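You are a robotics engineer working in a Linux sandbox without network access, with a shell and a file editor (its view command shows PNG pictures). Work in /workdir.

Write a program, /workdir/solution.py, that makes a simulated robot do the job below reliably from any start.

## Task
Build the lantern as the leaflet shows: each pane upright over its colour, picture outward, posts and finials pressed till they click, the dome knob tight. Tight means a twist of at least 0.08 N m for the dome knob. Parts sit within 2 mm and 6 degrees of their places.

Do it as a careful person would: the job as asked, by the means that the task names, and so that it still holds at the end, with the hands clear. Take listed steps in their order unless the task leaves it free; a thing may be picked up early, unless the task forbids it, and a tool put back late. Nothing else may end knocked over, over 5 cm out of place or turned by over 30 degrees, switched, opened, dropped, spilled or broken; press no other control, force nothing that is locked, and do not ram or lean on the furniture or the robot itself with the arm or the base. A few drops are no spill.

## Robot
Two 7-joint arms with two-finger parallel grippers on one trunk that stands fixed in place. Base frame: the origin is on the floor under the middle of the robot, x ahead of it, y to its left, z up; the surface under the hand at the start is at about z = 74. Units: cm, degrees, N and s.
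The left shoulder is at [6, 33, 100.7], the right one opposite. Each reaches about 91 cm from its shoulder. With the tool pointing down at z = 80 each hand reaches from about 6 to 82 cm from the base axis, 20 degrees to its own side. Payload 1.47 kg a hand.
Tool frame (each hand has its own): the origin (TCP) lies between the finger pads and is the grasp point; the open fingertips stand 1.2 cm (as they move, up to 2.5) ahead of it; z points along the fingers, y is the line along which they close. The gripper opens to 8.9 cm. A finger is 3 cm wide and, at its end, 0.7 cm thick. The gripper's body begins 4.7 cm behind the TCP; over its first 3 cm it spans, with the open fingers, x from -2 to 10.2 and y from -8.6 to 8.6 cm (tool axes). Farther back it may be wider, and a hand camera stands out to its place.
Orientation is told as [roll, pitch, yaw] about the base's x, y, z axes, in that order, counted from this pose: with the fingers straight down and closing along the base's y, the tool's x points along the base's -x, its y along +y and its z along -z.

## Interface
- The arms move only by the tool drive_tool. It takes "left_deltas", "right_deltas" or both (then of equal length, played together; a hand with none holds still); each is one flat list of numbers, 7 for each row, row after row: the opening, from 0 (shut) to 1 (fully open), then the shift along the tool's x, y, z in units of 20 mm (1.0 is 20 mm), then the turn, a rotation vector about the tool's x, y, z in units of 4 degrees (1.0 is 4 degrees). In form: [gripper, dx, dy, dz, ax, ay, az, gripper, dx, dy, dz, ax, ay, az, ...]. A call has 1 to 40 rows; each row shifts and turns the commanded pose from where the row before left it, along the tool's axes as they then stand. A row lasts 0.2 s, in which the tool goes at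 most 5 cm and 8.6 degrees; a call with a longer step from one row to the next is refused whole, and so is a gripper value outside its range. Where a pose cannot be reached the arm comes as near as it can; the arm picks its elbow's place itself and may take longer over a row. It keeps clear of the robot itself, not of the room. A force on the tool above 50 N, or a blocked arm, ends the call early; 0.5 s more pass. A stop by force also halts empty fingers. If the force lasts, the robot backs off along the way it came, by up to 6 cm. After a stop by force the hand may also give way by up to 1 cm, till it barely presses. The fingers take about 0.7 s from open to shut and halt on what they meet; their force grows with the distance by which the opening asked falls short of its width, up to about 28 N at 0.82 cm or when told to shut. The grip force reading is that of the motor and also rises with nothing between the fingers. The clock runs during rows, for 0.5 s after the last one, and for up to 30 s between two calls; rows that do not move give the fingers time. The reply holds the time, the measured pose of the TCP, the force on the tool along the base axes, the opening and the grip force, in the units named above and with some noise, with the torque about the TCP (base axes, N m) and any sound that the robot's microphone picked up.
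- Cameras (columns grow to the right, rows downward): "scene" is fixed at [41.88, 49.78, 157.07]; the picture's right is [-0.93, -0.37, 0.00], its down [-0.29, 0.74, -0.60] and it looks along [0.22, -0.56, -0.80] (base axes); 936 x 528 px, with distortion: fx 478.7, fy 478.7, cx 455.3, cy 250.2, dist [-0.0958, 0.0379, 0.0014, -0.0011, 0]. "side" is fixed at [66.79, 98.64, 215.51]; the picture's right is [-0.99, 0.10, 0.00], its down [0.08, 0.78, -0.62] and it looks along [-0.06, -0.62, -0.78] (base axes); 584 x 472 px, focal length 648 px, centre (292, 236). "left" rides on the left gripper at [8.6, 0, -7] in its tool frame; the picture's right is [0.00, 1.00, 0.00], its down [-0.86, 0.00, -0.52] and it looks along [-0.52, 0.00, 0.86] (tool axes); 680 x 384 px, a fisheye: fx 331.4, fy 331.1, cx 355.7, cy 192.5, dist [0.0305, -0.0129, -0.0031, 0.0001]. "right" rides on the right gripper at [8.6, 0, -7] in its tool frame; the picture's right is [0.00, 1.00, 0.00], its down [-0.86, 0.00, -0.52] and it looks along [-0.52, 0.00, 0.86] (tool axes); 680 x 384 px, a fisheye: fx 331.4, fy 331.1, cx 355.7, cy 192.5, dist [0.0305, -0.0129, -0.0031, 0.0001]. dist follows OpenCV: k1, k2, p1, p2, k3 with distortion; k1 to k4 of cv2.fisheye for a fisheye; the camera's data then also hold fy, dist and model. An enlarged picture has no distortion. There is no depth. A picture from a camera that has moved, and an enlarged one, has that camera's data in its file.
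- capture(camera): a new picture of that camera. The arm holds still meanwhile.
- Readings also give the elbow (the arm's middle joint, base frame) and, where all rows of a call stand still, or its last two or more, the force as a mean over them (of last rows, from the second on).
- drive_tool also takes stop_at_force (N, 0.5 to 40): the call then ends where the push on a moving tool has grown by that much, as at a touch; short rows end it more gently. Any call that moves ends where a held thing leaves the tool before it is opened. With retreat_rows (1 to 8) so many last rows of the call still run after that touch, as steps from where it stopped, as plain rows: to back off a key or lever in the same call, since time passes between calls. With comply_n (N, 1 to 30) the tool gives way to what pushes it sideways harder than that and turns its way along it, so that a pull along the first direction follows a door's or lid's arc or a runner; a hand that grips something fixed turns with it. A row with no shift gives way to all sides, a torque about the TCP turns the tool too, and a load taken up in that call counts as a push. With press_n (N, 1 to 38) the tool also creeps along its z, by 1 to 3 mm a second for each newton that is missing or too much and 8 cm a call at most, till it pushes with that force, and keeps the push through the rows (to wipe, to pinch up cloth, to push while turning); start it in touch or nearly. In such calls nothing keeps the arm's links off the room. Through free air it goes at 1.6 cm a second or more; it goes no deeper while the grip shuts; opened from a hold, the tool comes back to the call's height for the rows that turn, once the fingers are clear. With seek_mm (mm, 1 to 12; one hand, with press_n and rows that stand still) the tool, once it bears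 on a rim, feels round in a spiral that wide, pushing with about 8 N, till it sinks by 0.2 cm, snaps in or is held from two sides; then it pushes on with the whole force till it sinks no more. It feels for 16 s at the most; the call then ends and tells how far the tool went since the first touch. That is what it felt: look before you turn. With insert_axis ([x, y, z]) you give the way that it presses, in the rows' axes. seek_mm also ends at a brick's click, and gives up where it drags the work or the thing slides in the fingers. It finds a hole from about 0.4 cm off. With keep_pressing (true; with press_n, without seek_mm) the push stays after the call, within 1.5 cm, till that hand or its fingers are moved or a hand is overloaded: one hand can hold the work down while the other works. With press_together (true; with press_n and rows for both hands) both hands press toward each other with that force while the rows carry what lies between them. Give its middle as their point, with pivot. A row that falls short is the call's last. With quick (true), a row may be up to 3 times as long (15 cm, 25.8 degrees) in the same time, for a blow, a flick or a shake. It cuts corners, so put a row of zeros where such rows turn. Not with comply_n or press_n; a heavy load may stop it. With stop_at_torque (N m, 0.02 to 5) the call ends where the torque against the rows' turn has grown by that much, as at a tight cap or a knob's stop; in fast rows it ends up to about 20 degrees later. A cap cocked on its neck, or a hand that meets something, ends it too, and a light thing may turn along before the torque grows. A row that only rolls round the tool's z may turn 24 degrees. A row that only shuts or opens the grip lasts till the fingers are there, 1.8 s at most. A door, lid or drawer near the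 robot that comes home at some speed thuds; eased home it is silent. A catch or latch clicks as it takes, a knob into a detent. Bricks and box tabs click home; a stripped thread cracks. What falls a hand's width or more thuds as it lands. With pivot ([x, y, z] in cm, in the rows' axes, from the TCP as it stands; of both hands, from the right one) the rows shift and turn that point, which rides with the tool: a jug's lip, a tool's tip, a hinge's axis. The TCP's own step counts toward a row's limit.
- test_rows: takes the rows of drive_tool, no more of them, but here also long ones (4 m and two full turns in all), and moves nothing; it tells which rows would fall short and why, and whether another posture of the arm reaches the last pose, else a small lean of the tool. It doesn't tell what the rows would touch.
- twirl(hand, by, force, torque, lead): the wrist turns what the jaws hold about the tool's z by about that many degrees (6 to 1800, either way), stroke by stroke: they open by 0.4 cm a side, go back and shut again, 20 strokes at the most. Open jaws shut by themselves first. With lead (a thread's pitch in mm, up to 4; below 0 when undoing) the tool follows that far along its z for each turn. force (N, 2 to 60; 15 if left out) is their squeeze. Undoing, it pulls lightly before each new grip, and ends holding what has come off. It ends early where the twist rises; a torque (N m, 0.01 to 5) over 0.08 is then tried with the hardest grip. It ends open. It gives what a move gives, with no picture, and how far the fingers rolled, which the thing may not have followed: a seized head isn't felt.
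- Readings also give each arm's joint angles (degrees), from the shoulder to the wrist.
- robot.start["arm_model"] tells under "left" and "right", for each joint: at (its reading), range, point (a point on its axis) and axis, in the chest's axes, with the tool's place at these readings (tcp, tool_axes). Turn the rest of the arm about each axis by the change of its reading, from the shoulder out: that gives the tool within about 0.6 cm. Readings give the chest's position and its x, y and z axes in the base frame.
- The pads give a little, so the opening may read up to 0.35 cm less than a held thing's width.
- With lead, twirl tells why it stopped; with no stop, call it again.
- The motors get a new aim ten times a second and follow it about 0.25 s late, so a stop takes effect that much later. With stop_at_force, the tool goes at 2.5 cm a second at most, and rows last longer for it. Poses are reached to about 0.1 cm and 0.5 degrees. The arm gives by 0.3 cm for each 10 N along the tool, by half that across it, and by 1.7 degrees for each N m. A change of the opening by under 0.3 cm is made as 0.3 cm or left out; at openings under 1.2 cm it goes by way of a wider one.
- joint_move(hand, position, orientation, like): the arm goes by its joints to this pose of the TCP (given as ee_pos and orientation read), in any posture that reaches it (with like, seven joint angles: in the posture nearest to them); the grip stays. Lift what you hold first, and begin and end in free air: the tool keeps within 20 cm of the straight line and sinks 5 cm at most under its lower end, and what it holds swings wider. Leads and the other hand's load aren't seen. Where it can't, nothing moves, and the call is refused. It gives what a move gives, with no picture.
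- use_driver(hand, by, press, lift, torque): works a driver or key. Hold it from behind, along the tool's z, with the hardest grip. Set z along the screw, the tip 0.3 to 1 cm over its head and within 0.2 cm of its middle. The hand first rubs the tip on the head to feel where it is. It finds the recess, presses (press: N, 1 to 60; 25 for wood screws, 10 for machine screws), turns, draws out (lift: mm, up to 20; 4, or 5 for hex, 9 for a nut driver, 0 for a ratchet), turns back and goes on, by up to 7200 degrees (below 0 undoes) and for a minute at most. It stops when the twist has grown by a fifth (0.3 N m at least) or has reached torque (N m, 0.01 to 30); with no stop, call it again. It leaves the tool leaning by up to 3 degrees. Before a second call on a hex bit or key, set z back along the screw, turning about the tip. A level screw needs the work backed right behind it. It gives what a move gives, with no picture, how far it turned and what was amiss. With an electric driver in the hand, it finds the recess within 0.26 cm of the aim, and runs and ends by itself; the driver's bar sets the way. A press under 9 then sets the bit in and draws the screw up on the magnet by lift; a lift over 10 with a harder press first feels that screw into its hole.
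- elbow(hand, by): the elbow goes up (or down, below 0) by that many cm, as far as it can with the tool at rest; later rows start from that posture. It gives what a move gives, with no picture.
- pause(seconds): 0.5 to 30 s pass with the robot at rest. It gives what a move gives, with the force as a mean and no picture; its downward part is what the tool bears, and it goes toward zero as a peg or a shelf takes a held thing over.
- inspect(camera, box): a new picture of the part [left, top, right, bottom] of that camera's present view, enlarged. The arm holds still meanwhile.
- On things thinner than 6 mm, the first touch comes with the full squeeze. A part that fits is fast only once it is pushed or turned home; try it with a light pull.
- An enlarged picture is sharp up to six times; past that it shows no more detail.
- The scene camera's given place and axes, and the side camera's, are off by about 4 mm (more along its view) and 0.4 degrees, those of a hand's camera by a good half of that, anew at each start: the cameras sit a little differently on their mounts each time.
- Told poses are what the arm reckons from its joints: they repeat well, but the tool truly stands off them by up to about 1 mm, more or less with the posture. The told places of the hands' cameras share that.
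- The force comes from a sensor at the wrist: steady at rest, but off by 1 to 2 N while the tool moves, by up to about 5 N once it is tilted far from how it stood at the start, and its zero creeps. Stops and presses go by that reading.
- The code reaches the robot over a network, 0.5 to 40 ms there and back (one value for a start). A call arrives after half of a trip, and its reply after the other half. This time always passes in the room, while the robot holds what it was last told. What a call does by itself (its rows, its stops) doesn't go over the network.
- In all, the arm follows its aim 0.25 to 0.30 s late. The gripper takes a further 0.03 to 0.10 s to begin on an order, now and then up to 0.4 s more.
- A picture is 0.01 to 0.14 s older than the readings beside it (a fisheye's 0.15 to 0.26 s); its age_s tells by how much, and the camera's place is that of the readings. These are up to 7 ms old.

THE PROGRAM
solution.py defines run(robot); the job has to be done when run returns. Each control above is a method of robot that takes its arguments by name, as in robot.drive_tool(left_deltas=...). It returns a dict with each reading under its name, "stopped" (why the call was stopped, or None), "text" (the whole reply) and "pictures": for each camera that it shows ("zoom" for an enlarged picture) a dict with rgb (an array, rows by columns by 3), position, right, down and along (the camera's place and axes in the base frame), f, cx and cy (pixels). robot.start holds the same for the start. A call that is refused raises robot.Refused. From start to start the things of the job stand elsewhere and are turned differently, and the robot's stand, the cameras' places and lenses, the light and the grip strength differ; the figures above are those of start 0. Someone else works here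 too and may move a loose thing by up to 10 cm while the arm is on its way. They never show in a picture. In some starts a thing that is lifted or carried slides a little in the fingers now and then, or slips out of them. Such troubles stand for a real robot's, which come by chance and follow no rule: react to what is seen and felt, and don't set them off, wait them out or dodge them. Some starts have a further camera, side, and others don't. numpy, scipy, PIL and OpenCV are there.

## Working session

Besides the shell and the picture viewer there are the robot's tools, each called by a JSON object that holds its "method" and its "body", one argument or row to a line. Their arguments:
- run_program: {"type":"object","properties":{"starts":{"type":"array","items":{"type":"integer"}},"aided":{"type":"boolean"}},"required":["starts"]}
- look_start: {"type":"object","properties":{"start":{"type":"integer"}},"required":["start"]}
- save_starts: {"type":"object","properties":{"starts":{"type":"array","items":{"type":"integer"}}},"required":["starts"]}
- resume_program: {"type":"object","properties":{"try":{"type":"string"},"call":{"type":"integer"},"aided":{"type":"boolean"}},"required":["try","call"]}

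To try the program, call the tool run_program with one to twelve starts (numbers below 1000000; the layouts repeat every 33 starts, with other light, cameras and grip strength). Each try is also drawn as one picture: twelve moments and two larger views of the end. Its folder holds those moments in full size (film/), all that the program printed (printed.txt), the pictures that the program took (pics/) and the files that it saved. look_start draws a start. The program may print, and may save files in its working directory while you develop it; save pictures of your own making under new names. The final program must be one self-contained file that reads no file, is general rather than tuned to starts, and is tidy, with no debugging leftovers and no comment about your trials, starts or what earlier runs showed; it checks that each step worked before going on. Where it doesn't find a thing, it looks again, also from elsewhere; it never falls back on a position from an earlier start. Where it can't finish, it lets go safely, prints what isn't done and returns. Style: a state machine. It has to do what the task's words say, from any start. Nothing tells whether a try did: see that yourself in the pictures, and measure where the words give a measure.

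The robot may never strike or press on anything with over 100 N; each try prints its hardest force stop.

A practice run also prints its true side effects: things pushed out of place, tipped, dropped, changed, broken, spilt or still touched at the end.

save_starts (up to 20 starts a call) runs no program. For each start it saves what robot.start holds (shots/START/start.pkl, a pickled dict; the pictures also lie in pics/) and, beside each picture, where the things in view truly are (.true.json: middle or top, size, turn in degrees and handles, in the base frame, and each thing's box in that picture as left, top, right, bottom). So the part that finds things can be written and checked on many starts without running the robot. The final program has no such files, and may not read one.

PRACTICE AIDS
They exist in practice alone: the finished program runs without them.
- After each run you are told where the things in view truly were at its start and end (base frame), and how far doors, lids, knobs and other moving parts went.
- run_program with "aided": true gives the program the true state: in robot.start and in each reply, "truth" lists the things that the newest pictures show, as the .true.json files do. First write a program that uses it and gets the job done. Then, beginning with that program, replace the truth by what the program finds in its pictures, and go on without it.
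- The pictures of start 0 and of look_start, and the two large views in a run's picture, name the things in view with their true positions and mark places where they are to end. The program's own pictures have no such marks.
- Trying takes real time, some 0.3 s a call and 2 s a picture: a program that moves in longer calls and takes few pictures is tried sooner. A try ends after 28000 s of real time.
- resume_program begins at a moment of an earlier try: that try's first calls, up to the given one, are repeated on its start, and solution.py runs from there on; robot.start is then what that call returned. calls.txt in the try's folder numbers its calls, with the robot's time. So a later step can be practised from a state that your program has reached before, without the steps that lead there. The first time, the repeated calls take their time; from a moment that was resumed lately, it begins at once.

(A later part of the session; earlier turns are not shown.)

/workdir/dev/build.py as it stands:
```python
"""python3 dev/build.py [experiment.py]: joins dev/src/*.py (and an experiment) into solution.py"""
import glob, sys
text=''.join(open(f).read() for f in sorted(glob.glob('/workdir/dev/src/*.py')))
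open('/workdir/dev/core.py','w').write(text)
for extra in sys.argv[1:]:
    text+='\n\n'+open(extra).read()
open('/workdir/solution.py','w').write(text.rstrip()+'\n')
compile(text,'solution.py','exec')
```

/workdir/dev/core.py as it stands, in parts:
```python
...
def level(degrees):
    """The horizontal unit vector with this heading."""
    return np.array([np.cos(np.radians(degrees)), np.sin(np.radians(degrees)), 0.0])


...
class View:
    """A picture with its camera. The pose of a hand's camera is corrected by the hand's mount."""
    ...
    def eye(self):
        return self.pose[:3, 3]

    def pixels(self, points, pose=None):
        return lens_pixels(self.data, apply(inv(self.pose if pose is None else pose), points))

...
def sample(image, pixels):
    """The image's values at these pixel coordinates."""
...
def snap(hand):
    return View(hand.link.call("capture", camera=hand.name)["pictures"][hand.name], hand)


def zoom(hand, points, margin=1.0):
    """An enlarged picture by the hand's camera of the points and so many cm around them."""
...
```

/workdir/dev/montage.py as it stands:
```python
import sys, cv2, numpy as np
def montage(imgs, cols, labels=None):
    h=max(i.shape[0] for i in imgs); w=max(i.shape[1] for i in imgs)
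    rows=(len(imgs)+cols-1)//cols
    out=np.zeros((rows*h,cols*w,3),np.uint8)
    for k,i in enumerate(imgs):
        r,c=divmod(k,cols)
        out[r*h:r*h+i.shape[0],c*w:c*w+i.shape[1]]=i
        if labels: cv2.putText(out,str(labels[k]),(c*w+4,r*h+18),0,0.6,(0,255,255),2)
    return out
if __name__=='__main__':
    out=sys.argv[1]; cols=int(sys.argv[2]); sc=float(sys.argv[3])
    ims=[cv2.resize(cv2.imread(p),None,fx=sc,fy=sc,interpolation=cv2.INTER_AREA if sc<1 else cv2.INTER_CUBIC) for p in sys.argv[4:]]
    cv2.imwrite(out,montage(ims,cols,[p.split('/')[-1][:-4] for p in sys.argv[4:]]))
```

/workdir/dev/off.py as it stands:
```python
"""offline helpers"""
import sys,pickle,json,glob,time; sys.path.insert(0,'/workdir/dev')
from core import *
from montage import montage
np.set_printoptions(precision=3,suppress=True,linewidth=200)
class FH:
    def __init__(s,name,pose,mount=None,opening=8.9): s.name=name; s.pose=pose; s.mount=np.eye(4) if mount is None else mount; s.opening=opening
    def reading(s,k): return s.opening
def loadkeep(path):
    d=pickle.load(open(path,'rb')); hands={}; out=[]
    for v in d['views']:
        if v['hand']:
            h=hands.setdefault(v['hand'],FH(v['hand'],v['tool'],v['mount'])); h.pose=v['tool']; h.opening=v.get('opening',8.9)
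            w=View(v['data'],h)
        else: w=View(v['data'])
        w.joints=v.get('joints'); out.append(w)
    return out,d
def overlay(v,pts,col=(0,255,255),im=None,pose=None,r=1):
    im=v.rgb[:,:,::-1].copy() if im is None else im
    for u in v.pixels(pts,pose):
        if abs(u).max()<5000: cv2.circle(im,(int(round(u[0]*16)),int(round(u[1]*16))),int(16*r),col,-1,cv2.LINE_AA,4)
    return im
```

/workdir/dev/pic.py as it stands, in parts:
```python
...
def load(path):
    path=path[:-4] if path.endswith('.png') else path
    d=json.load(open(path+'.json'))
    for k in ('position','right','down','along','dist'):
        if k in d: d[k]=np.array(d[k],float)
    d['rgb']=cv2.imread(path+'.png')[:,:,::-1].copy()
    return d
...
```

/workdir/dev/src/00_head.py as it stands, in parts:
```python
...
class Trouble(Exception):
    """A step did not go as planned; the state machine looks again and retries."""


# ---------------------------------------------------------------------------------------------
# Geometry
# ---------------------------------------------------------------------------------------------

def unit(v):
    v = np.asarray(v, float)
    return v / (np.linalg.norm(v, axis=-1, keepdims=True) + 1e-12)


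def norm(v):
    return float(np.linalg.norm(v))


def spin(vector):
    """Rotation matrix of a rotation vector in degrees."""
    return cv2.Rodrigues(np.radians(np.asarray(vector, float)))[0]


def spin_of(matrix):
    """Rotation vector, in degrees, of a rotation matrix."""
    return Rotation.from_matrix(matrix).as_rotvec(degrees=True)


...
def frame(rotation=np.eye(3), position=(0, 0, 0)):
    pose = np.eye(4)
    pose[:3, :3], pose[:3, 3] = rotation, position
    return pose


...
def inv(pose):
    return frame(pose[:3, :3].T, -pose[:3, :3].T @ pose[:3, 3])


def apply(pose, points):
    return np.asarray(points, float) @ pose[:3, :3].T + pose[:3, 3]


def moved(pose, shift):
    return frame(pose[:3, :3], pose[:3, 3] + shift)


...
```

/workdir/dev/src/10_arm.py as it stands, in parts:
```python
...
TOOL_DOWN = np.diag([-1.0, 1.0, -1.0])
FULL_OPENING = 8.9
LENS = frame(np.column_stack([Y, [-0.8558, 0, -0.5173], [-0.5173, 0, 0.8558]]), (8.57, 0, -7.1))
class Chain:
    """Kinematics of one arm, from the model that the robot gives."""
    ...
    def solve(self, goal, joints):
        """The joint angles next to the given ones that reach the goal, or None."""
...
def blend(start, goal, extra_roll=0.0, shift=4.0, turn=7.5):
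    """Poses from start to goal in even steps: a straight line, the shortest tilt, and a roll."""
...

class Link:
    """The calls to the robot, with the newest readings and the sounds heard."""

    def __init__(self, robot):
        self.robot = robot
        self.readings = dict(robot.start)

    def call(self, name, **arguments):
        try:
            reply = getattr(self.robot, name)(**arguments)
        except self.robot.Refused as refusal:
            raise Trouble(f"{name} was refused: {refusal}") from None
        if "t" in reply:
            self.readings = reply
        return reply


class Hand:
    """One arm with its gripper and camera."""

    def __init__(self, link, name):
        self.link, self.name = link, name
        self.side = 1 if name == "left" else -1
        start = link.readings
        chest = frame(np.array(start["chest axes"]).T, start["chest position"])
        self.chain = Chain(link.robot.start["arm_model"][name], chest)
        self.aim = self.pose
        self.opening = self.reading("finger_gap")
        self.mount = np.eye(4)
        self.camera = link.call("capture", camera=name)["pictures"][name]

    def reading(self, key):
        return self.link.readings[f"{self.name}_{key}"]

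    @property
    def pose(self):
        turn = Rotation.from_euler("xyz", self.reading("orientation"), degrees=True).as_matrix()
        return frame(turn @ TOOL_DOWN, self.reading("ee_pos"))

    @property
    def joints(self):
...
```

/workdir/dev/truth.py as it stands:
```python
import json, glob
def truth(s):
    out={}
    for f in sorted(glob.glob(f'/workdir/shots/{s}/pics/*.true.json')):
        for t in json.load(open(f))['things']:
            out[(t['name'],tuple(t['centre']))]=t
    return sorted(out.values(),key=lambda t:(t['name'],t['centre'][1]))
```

View /workdir/view/a.png

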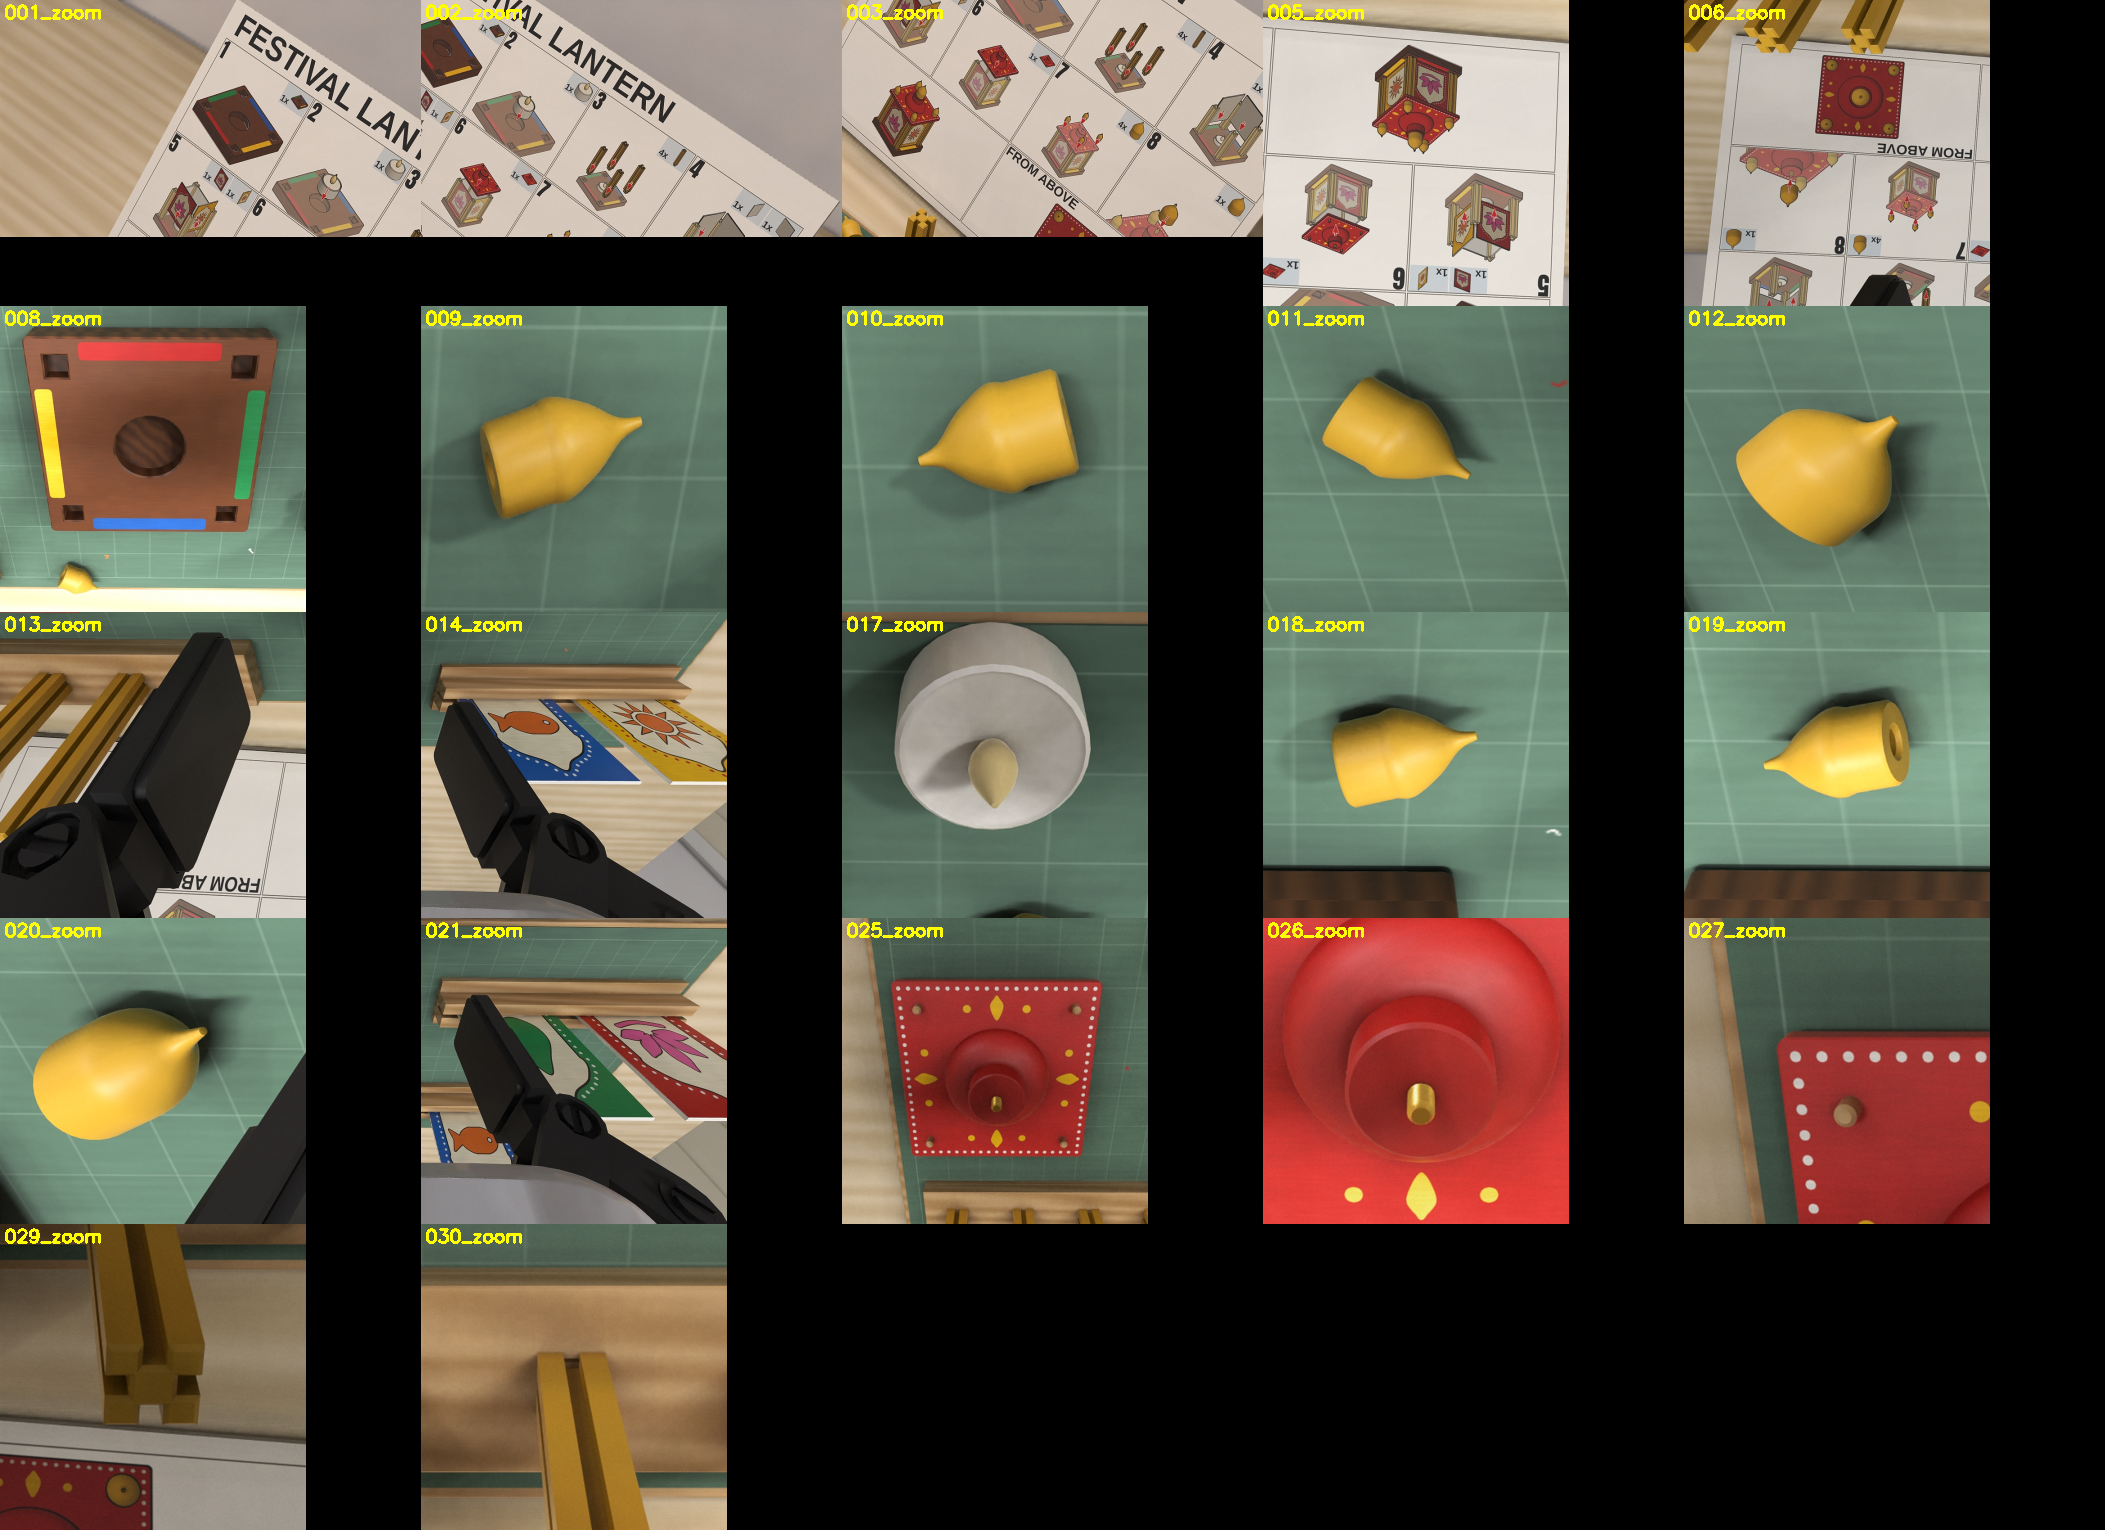

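```bash
cd /workdir; python3 - <<'EOF'
import sys; sys.path.insert(0,'dev')
from truth import truth
import numpy as np
seen=set()
for s in range(33):
    T=truth(s)
    g=[t for t in T if t['name']=='green pane']; r=[t for t in T if t['name']=='blue pane']
    b=np.array(g[0]['centre'][:2])+[11.2,-16.3] if g else np.array(r[0]['centre'][:2])+[-4.8,-16.3]
    out=[]
    for t in T:
        if t['name'] not in seen: seen.add(t['name']); print('   ',t['name'],t['size'],np.round(np.array(t['centre'][:2])-b,1),t['centre'][2],t['yaw'],t['tilt'])
        n=t['name']; c=np.array(t['centre']); d=c[:2]-b
        if any(k in n for k in('finial','knob','tea')):
            z0={'c':75.7,'d':76.2,'b':76.6}[n[0]]
            reach=min(np.hypot(c[0]-6,c[1]-33),np.hypot(c[0]-6,c[1]+33))
            odd=abs(c[2]-z0)>0.06 or (t['tilt'] not in(90,) and n[0]!='b') or reach>70 or d[1]>9 or abs(d).max()<9.5
            if odd: out.append(f"{n.split()[-1][:3]} d({d[0]:.1f},{d[1]:.1f}) z{c[2]} t{t['tilt']} y{t['yaw']:.0f} R{reach:.0f}")
    print(s,np.round(b),'; '.join(out))
EOF
```

```text
    battery tea light [3.8, 3.8, 3.7] [11.2  1.1] 76.6 146.0 0
    blue pane [8.5, 0.3, 9.9] [ 4.8 16.3] 80.3 -90.0 2
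    corner finial [1.8, 1.8, 2.8] [-17.5 -29.9] 75.7 -20.0 90
    dome knob [2.8, 2.8, 3.8] [ -9.2 -14.2] 76.2 -72.0 90
    green pane [8.5, 0.3, 9.9] [-11.2  16.3] 80.3 -90.0 2
    grooved post [1.6, 1.6, 10.9] [ 10.  -29.3] 80.8 -90.0 0
    lantern roof [12.4, 12.4, 5.6] [ -3.4 -26.9] 77.6 -99.0 0
    post rack [20.8, 4.8, 1.5] [ 10.  -21.5] 75.5 -90.0 0
    red pane [8.5, 0.3, 9.9] [-11.2  26.7] 80.3 -90.0 2
    yellow pane [8.5, 0.3, 9.9] [ 4.8 26.7] 80.3 -90.0 2
0 [59.  1.] lig d(11.2,1.1) z76.6 t0 y146 R71; fin d(-9.4,-8.0) z75.7 t90 y98 R51
    front pane rack [21.6, 5.2, 2.2] [-11.   21.5] 75.9 -90.0 0
1 [64.  6.] 
2 [54. -4.] 
3 [54.  1.] fin d(-20.1,-15.3) z74.9 t88 y117 R34
4 [54. -4.] lig d(9.4,-3.4) z76.6 t0 y-178 R63; fin d(-19.6,-35.5) z75.4 t0 y-122 R29; fin d(16.7,-34.8) z74.9 t90 y-57 R65; fin d(-20.2,-11.0) z74.9 t90 y166 R33
5 [59.  6.] fin d(12.0,-5.0) z75.7 t90 y-31 R72
6 [64.  1.] fin d(9.1,-5.1) z75.7 t90 y-24 R73; fin d(9.6,-0.3) z75.7 t90 y20 R75
7 [64.  6.] fin d(-21.7,-28.0) z74.7 t116 y94 R38; fin d(2.9,-8.9) z75.7 t90 y-20 R68
8 [49. -4.] fin d(-21.0,-18.3) z74.9 t90 y-172 R24
9 [59.  1.] 
10 [49.  1.] fin d(-7.7,-9.4) z75.7 t90 y44 R43
11 [59. -4.] fin d(16.9,4.6) z74.9 t94 y-74 R77
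12 [59.  1.] 
13 [64. -4.] fin d(-14.2,-35.2) z74.9 t90 y-94 R44; fin d(-21.8,-18.6) z74.9 t90 y-4 R38
14 [54. 11.] fin d(-20.9,2.3) z74.9 t90 y136 R34
15 [64. -4.] fin d(-9.1,-6.4) z75.7 t90 y98 R54; fin d(11.5,-2.0) z75.7 t90 y-30 R75
16 [54.  6.] fin d(16.0,-5.1) z74.9 t90 y24 R72
17 [64. -9.] 
18 [49. -4.] lig d(-20.2,-19.9) z76.3 t19 y79 R25
19 [64.  1.] lig d(-1.7,16.7) z76.6 t0 y-169 R58; fin d(-9.1,-2.3) z75.7 t90 y90 R58
20 [54.  6.] fin d(-19.3,-37.9) z74.7 t116 y18 R29; fin d(-22.3,-17.5) z74.9 t90 y143 R34; fin d(-0.5,-9.4) z75.7 t90 y104 R56
21 [59. -9.] fin d(-21.1,3.4) z74.9 t90 y-143 R42
    lantern base [12.4, 12.4, 2.0] [0. 0.] 75.8 -90.0 0
22 [49.  1.] fin d(-15.2,-36.1) z74.9 t90 y44 R28; fin d(-20.2,-6.5) z75.0 t87 y-88 R36
23 [64. -9.] fin d(-20.9,-23.9) z74.7 t116 y-151 R37; fin d(8.9,-8.1) z75.7 t90 y81 R69; fin d(12.5,1.6) z75.7 t90 y109 R75; kno d(-6.0,-13.5) z76.7 t0 y-90 R53
24 [59. -4.] fin d(-18.0,18.7) z75.7 t90 y107 R39
25 [59. -4.] lig d(13.9,-2.2) z76.6 t0 y32 R72; fin d(-19.6,-2.3) z75.2 t70 y138 R43; fin d(11.5,9.7) z75.7 t90 y-32 R70
26 [64.  1.] lig d(11.9,-1.7) z76.6 t0 y87 R77
27 [49. -4.] fin d(-12.0,-35.3) z74.9 t90 y-108 R32; fin d(-21.7,-13.7) z74.9 t90 y119 R26
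28 [59. -4.] 
29 [64. -4.] fin d(-20.8,16.9) z75.4 t0 y180 R42
30 [59.  6.] lig d(13.5,-2.0) z76.6 t0 y-116 R73; fin d(-8.7,-7.9) z75.7 t90 y-26 R54
31 [59. -9.] lig d(-18.3,12.9) z76.6 t0 y-174 R45; fin d(-21.6,-9.4) z74.9 t90 y134 R35
32 [59. -4.] lig d(12.8,10.0) z76.6 t0 y-87 R71; fin d(-20.4,-11.1) z74.9 t94 y156 R37
```

```bash
cd /workdir; python3 - <<'EOF'
import sys; sys.path.insert(0,'dev')
from off import *
import pic
def orth(v,O,e1,e2,a,b,ppc,grid=0.5):
    A=np.arange(a[0],a[1],1/ppc)+0.5/ppc; B=np.arange(b[0],b[1],1/ppc)+0.5/ppc
    G=O+A[None,:,None]*e1+B[:,None,None]*e2
    im=sample(v.rgb,v.pixels(G))[:,:,::-1].copy()
    for g in np.arange(np.ceil(a[0]/grid)*grid,a[1],grid): im[::3,min(im.shape[1]-1,int((g-a[0])*ppc))]=(255,255,0) if abs(g)>1e-6 else (255,0,255)
    for g in np.arange(np.ceil(b[0]/grid)*grid,b[1],grid): im[min(im.shape[0]-1,int((g-b[0])*ppc)),::3]=(255,255,0) if abs(g)>1e-6 else (255,0,255)
    return im
vs,d=loadkeep('runs/015_start2/keep/stand.pkl')
ims=[]
for v,m,hd,lo in((vs[0],[39.576,-19.258,75.7],175.44,-1.147),(vs[4],[43.892,-18.37,76.2],-174.34,-1.7286)):
    e=level(hd); ims.append(orth(v,np.array(m)+e*lo,e,np.cross(e,Z),(-0.3,4.2),(-1.7,1.7),170))
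v=View(pic.load('runs/004_start5/pics/025_zoom.png'))
print(v.told)
import json
from truth import truth
t=[t for t in truth(5) if 'roof' in t['name']][0]; print(t['centre'],t['yaw'])
r=orth(v,np.array([*t['centre'][:2],76.2]),level(t['yaw']),level(t['yaw']+90),(-6.6,6.6),(-6.6,6.6),87,1.0)
top=np.vstack(ims); top=cv2.copyMakeBorder(top,0,max(0,r.shape[0]-top.shape[0]),0,0,0); r=cv2.copyMakeBorder(r,0,top.shape[0]-r.shape[0],0,0,0)
cv2.imwrite('view/a.png',np.hstack([top,r]))
EOF
```

```text
[[  0.003   0.855   0.518  45.56 ]
 [  1.     -0.001  -0.004 -19.99 ]
 [ -0.003   0.518  -0.855 102.06 ]
 [  0.      0.      0.      1.   ]]
[57.0, -20.2, 77.6] -90.0
```

View /workdir/view/a.png

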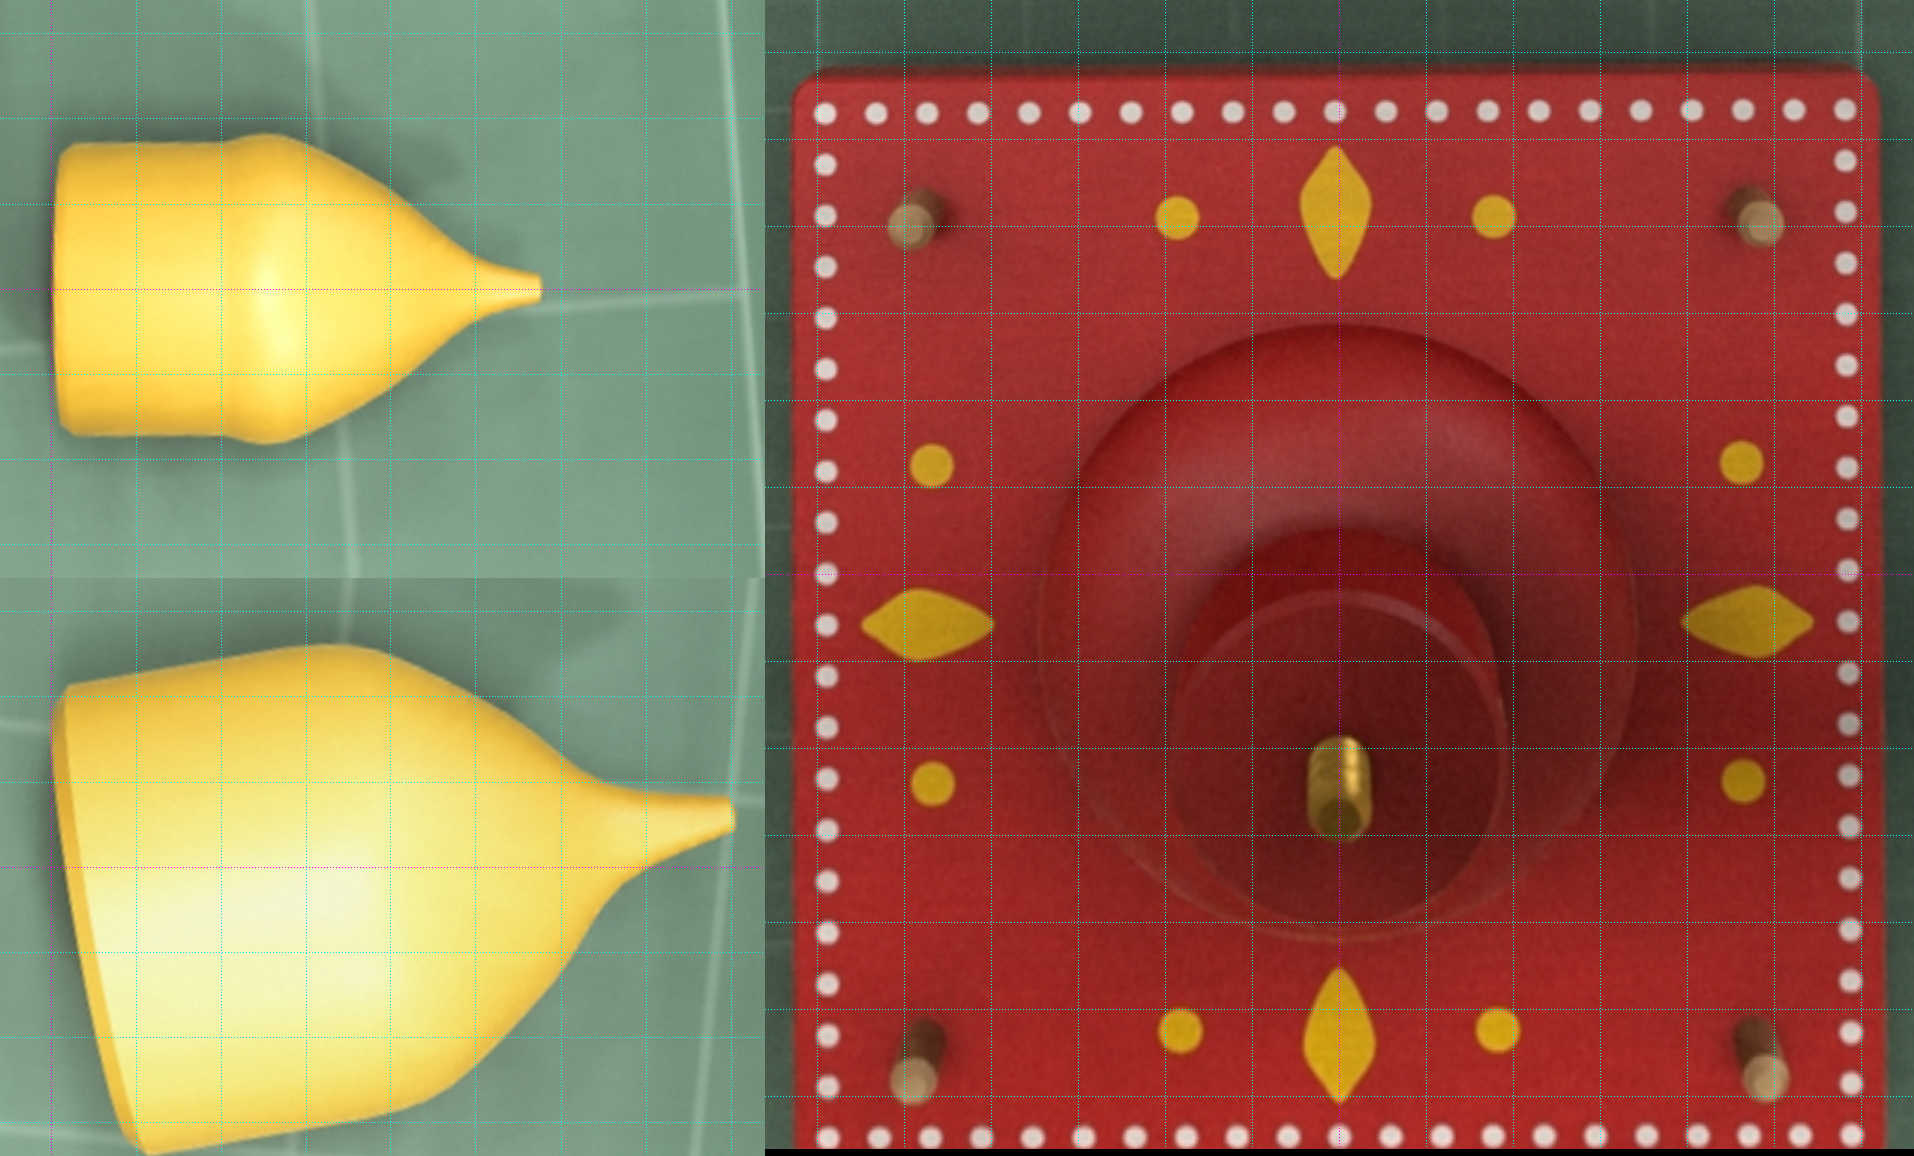

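```bash
cd /workdir; python3 - <<'EOF'
s=open('dev/src/10_arm.py').read()
s=s[:s.index('class Link:')]+'''class Link:
    """The calls to the robot, with the newest readings and a count of the clicks heard."""

    def __init__(self, robot):
        self.robot = robot
        self.readings = dict(robot.start)
        self.clicks = 0

    def call(self, name, **arguments):
        try:
            reply = getattr(self.robot, name)(**arguments)
        except self.robot.Refused as refusal:
            raise Trouble(f"{name} was refused: {refusal}") from None
        if "t" in reply:
            self.readings = reply
        self.clicks += any(sound in str(reply.get("heard")) for sound in ("snap", "click"))
        return reply


class Hand:
    """One arm with its gripper and camera, and the part that it holds."""

    def __init__(self, link, name):
        self.link, self.name = link, name
        self.side = 1 if name == "left" else -1
        start = link.readings
        chest = frame(np.array(start["chest axes"]).T, start["chest position"])
        self.chain = Chain(link.robot.start["arm_model"][name], chest)
        self.camera = link.call("capture", camera=name)["pictures"][name]
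        self.mount = np.eye(4)
        self.opening = self.width
        self.part, self.hold = None, None

    def reading(self, key):
        return self.link.readings[f"{self.name}_{key}"]

    @property
    def pose(self):
        turn = Rotation.from_euler("xyz", self.reading("orientation"), degrees=True).as_matrix()
        return frame(turn @ TOOL_DOWN, self.reading("ee_pos"))

    @property
    def joints(self):
        return np.array(self.reading("joint angles"))

    @property
    def width(self):
        return self.reading("finger_gap")

    @property
    def force(self):
        return np.array(self.link.readings.get(f"{self.name}_mean force", self.reading("force")))

    def rows(self, poses):
        """The argument of drive_tool or test_rows that leads through these poses."""
        values = []
        for before, after in zip(poses, poses[1:]):
            step = inv(before) @ after
            values += [min(self.opening / FULL_OPENING, 1.0), *(step[:3, 3] / 2),
                       *(spin_of(step[:3, :3]) / 4)]
        return {f"{self.name}_deltas": [round(float(value), 6) for value in values]}

    def drive(self, poses, rest=2, **options):
        """Goes through the poses and rests for some rows. Tells why it stopped early, if it did."""
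        poses = [self.pose, *poses]
        poses += poses[-1:] * rest
        for first in range(0, len(poses) - 1, 40):
            reply = self.link.call("drive_tool", **self.rows(poses[first:first + 41]), **options)
            if self.part:
                self.part.pose = self.pose @ self.hold
                if self.width < self.part.shape.width / 2:
                    raise Slipped(f"the {self.part.shape.name} slipped out of the fingers")
            if reply["stopped"]:
                return reply["stopped"]
        return None

    def shift(self, way, step=2.0, **options):
        return self.drive(blend(self.pose, moved(self.pose, way), shift=step), **options)

    def grip(self, opening):
        self.opening = opening
        self.drive([], rest=4)

    def follow(self, poses):
        """The joint angles along the poses as far as they can be foreseen, or None."""
        found = [self.joints]
        for pose in poses:
            found.append(self.chain.solve(pose, found[-1]))
            if found[-1] is None:
                return None
        return np.array(found[1:])

    def settle(self, goal, tolerance=0.04):
        """Corrects the last small error of a move in free air."""
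        for _ in range(4):
            error = inv(goal) @ self.pose
            if norm(error[:3, 3]) < tolerance and norm(spin_of(error[:3, :3])) < 7 * tolerance:
                return
            self.drive(blend(self.pose, goal, shift=1.0))
        if norm(goal[:3, 3] - self.pose[:3, 3]) > tolerance + 0.2:
            raise Trouble(f"the {self.name} hand falls short of its goal")
'''
open('dev/src/10_arm.py','w').write(s)
s=open('dev/src/00_head.py').read()
s=s.replace('''and retries."""

''','''and retries."""


class Slipped(Trouble):
    """The fingers have lost the part that they held."""

''',1)
s+='''def box(low, high):
    """A box is the matrix that takes the cube from -1 to 1 onto it; a pose times a box is a box."""
    low, high = np.array(low, float), np.array(high, float)
    return frame(np.diag(np.abs(high - low) / 2), (low + high) / 2)


def column(half_x, half_y, bottom, top):
    return box((-half_x, -half_y, bottom), (half_x, half_y, top))


def grown(boxes, margin):
    sizes = np.linalg.norm(boxes[:, :3, :3], axis=1, keepdims=True)
    boxes = boxes.copy()
    boxes[:, :3, :3] *= np.maximum(sizes + margin, 0.01) / sizes
    return boxes


def clearance(first, second):
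    """The least gap between two sets of boxes, by their separating axes; 0 or less on overlap."""
    a, b = first[:, None, :3], second[None, :, :3]
    a, b = np.broadcast_arrays(a, b)
    between = a[..., 3] - b[..., 3]
    near = (np.linalg.norm(between, axis=-1) - 3.0
            < np.linalg.norm(a[..., :3], axis=(2, 3)) + np.linalg.norm(b[..., :3], axis=(2, 3)))
    a, b = a[near][..., :3].swapaxes(1, 2), b[near][..., :3].swapaxes(1, 2)
    crossed = np.cross(a[:, :, None], b[:, None]).reshape(-1, 9, 3)
    directions = unit(np.concatenate([a, b, crossed], 1))
    extent = np.abs(directions @ np.concatenate([a, b], 1).swapaxes(1, 2)).sum(-1)
    gaps = np.abs(directions @ between[near][..., None])[..., 0] - extent
    return float(gaps.max(-1).min(initial=3.0))


def hidden(eye, points, boxes):
    """Which of the points have a box between them and the eye."""
    into = np.linalg.inv(boxes)
    start = (into[:, :3, :3] @ eye + into[:, :3, 3])[:, None]
    way = (points - eye) @ into[:, :3, :3].swapaxes(1, 2) + 1e-9
    one, other = (-1 - start) / way, (1 - start) / way
    enter, leave = np.minimum(one, other).max(-1), np.maximum(one, other).min(-1)
    return ((enter < leave) & (enter < 1) & (leave > 0)).any(0)


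'''
open('dev/src/00_head.py','w').write(s)
EOF
cat > dev/exp/dbg.py <<'EOF'
import pickle, os
np.set_printoptions(precision=3,suppress=True,linewidth=200)
def keep(name,views,**extra):
    os.makedirs('keep',exist_ok=True)
    pickle.dump({'views':[dict(data=v.data,tool=v.tool,hand=v.hand.name if v.hand else None,mount=v.hand.mount if v.hand else None,opening=getattr(v,'width',None),tag=getattr(v,'tag',None)) for v in views],**extra},open(f'keep/{name}.pkl','wb'))
def to(h,goal,rest=3):
    poses=blend(h.pose,goal); f=h.follow(poses[2::3]+poses[-1:])
    if f is not None and abs(f[-1,6])>185: poses=blend(h.pose,goal,-360.0*np.sign(f[-1,6])*h.chain.roll_sense)
    r=h.drive(poses,rest=rest)
    e=inv(goal)@h.pose
    if r or norm(e[:3,3])>0.25 or norm(spin_of(e[:3,:3]))>1.0: print('  !!',h.name,r,e[:3,3],spin_of(e[:3,:3]),h.joints)
def down(yaw,p,tilt=(0,0,0)):
    return frame(spin(tilt)@spin(Z*yaw)@TOOL_DOWN,p)
def looking_(target,dist,R):
    T=frame(R); c=T@LENS
    return moved(T,np.asarray(target,float)-c[:3,2]*dist-c[:3,3])
def cam_at(p,R): return frame(R,np.array(p,float)-R@LENS[:3,3])
EOF
cat > dev/exp/gather.py <<'EOF'
def run(robot):
    link=Link(robot); L,R=Hand(link,'left'),Hand(link,'right')
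    T={t['name']:t for t in robot.start['truth']}
    b=np.array(T['green pane']['centre'])+[11.2,-16.3,0] if 'green pane' in T else np.array(T['blue pane']['centre'])+[-4.8,-16.3,0]; b[2]=76.8
    views=[]
    def add(v,tag):
        v.tag=tag; v.width=v.hand.width if v.hand else None; views.append(v)
    def park(h): to(h,down(30*h.side,(36,46*h.side,104)))
    for k in ('scene','side'):
        if k in robot.start['pictures']: add(View(robot.start['pictures'][k]),k)
    L.opening=R.opening=0
    corners=b+np.array([[-6.2,-6.2,0],[6.2,6.2,0],[-6.2,6.2,0],[6.2,-6.2,0]])
    park(L)
    for h,shots in ((R,((0,-8,(27,-24,117)),(180,-28,(52,-24,118)),(180,-28,(52,-2,118)))),(L,((0,-8,(27,2,117)),(0,-8,(27,26,117)),(180,-28,(52,22,118))))):
        for yaw,pitch,p in shots:
            to(h,cam_at(p,down(yaw,(0,0,0),(0,pitch,0))[:3,:3]),4); add(snap(h),'wide')
        for yaw,tilt,d in ((180,(0,-30,0),25),(90*h.side,(0,-15,0),27),(0,(0,0,0),27),(-90*h.side,(0,-15,0),27)):
            g=looking_(b,d,down(yaw,(0,0,0),tilt)[:3,:3]); to(h,g,4); add(zoom(h,corners,0.5),'calib')
        if h is R:
            c=np.array([b[0]+10,b[1]-18.9,76.3]); ends=[c,c+Z*10]
            tilt=(0,-20 if b[0]>56 else 0,0)
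            g=down(180,c+Z*9.5,tilt); h.opening=3.0
            to(h,moved(g,Z*14)); to(h,moved(g,Z*6),4); add(zoom(h,ends,2),'post_hover')
            to(h,g); h.grip(0); h.shift(Z*13,rest=4); add(zoom(h,[e+Z*13 for e in ends],2),'post_held')
            to(h,moved(g,(b+[4.7,4.7,11])-c)); to(h,moved(g,(b+[4.7,4.7,2.5])-c),4); add(zoom(h,[*corners,apply(h.pose,[0,0,0])],1),'post_over'); add(snap(h),'post_over_wide')
            to(h,moved(g,Z*13)); to(h,moved(g,Z*1.5)); h.settle(moved(g,Z*1.5)); h.shift(-Z*1.5,0.2,stop_at_force=5); h.grip(3.0); h.shift(Z*14)
        else:
            c=np.array([b[0]-11.1,b[1]+16.3,75.4]); ends=[c+[0,s*4.25,z] for s in(-1,1) for z in(0,9.9)]
            h.opening=2.0; g=down(90,c+Z*9.2)
            to(h,moved(g,[-9,0,13])); to(h,moved(g,[-9,0,8]),4); add(zoom(h,ends,1),'pane_look')
            to(h,moved(g,Z*5.5),4); add(zoom(h,ends,1),'pane_hover')
            to(h,g); h.grip(0); h.shift(Z*12,rest=4); add(zoom(h,[e+Z*12 for e in ends],1),'pane_held'); add(snap(h),'pane_held_wide')
            h.shift(-Z*12,0.5,stop_at_force=5); h.grip(2.0); h.shift(Z*14)
        h.opening=0; park(h)
    keep('gather',views,base=b,truth=robot.start['truth'])
EOF
python3 dev/build.py dev/exp/dbg.py dev/exp/gather.py
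```

```text
(no output)
```

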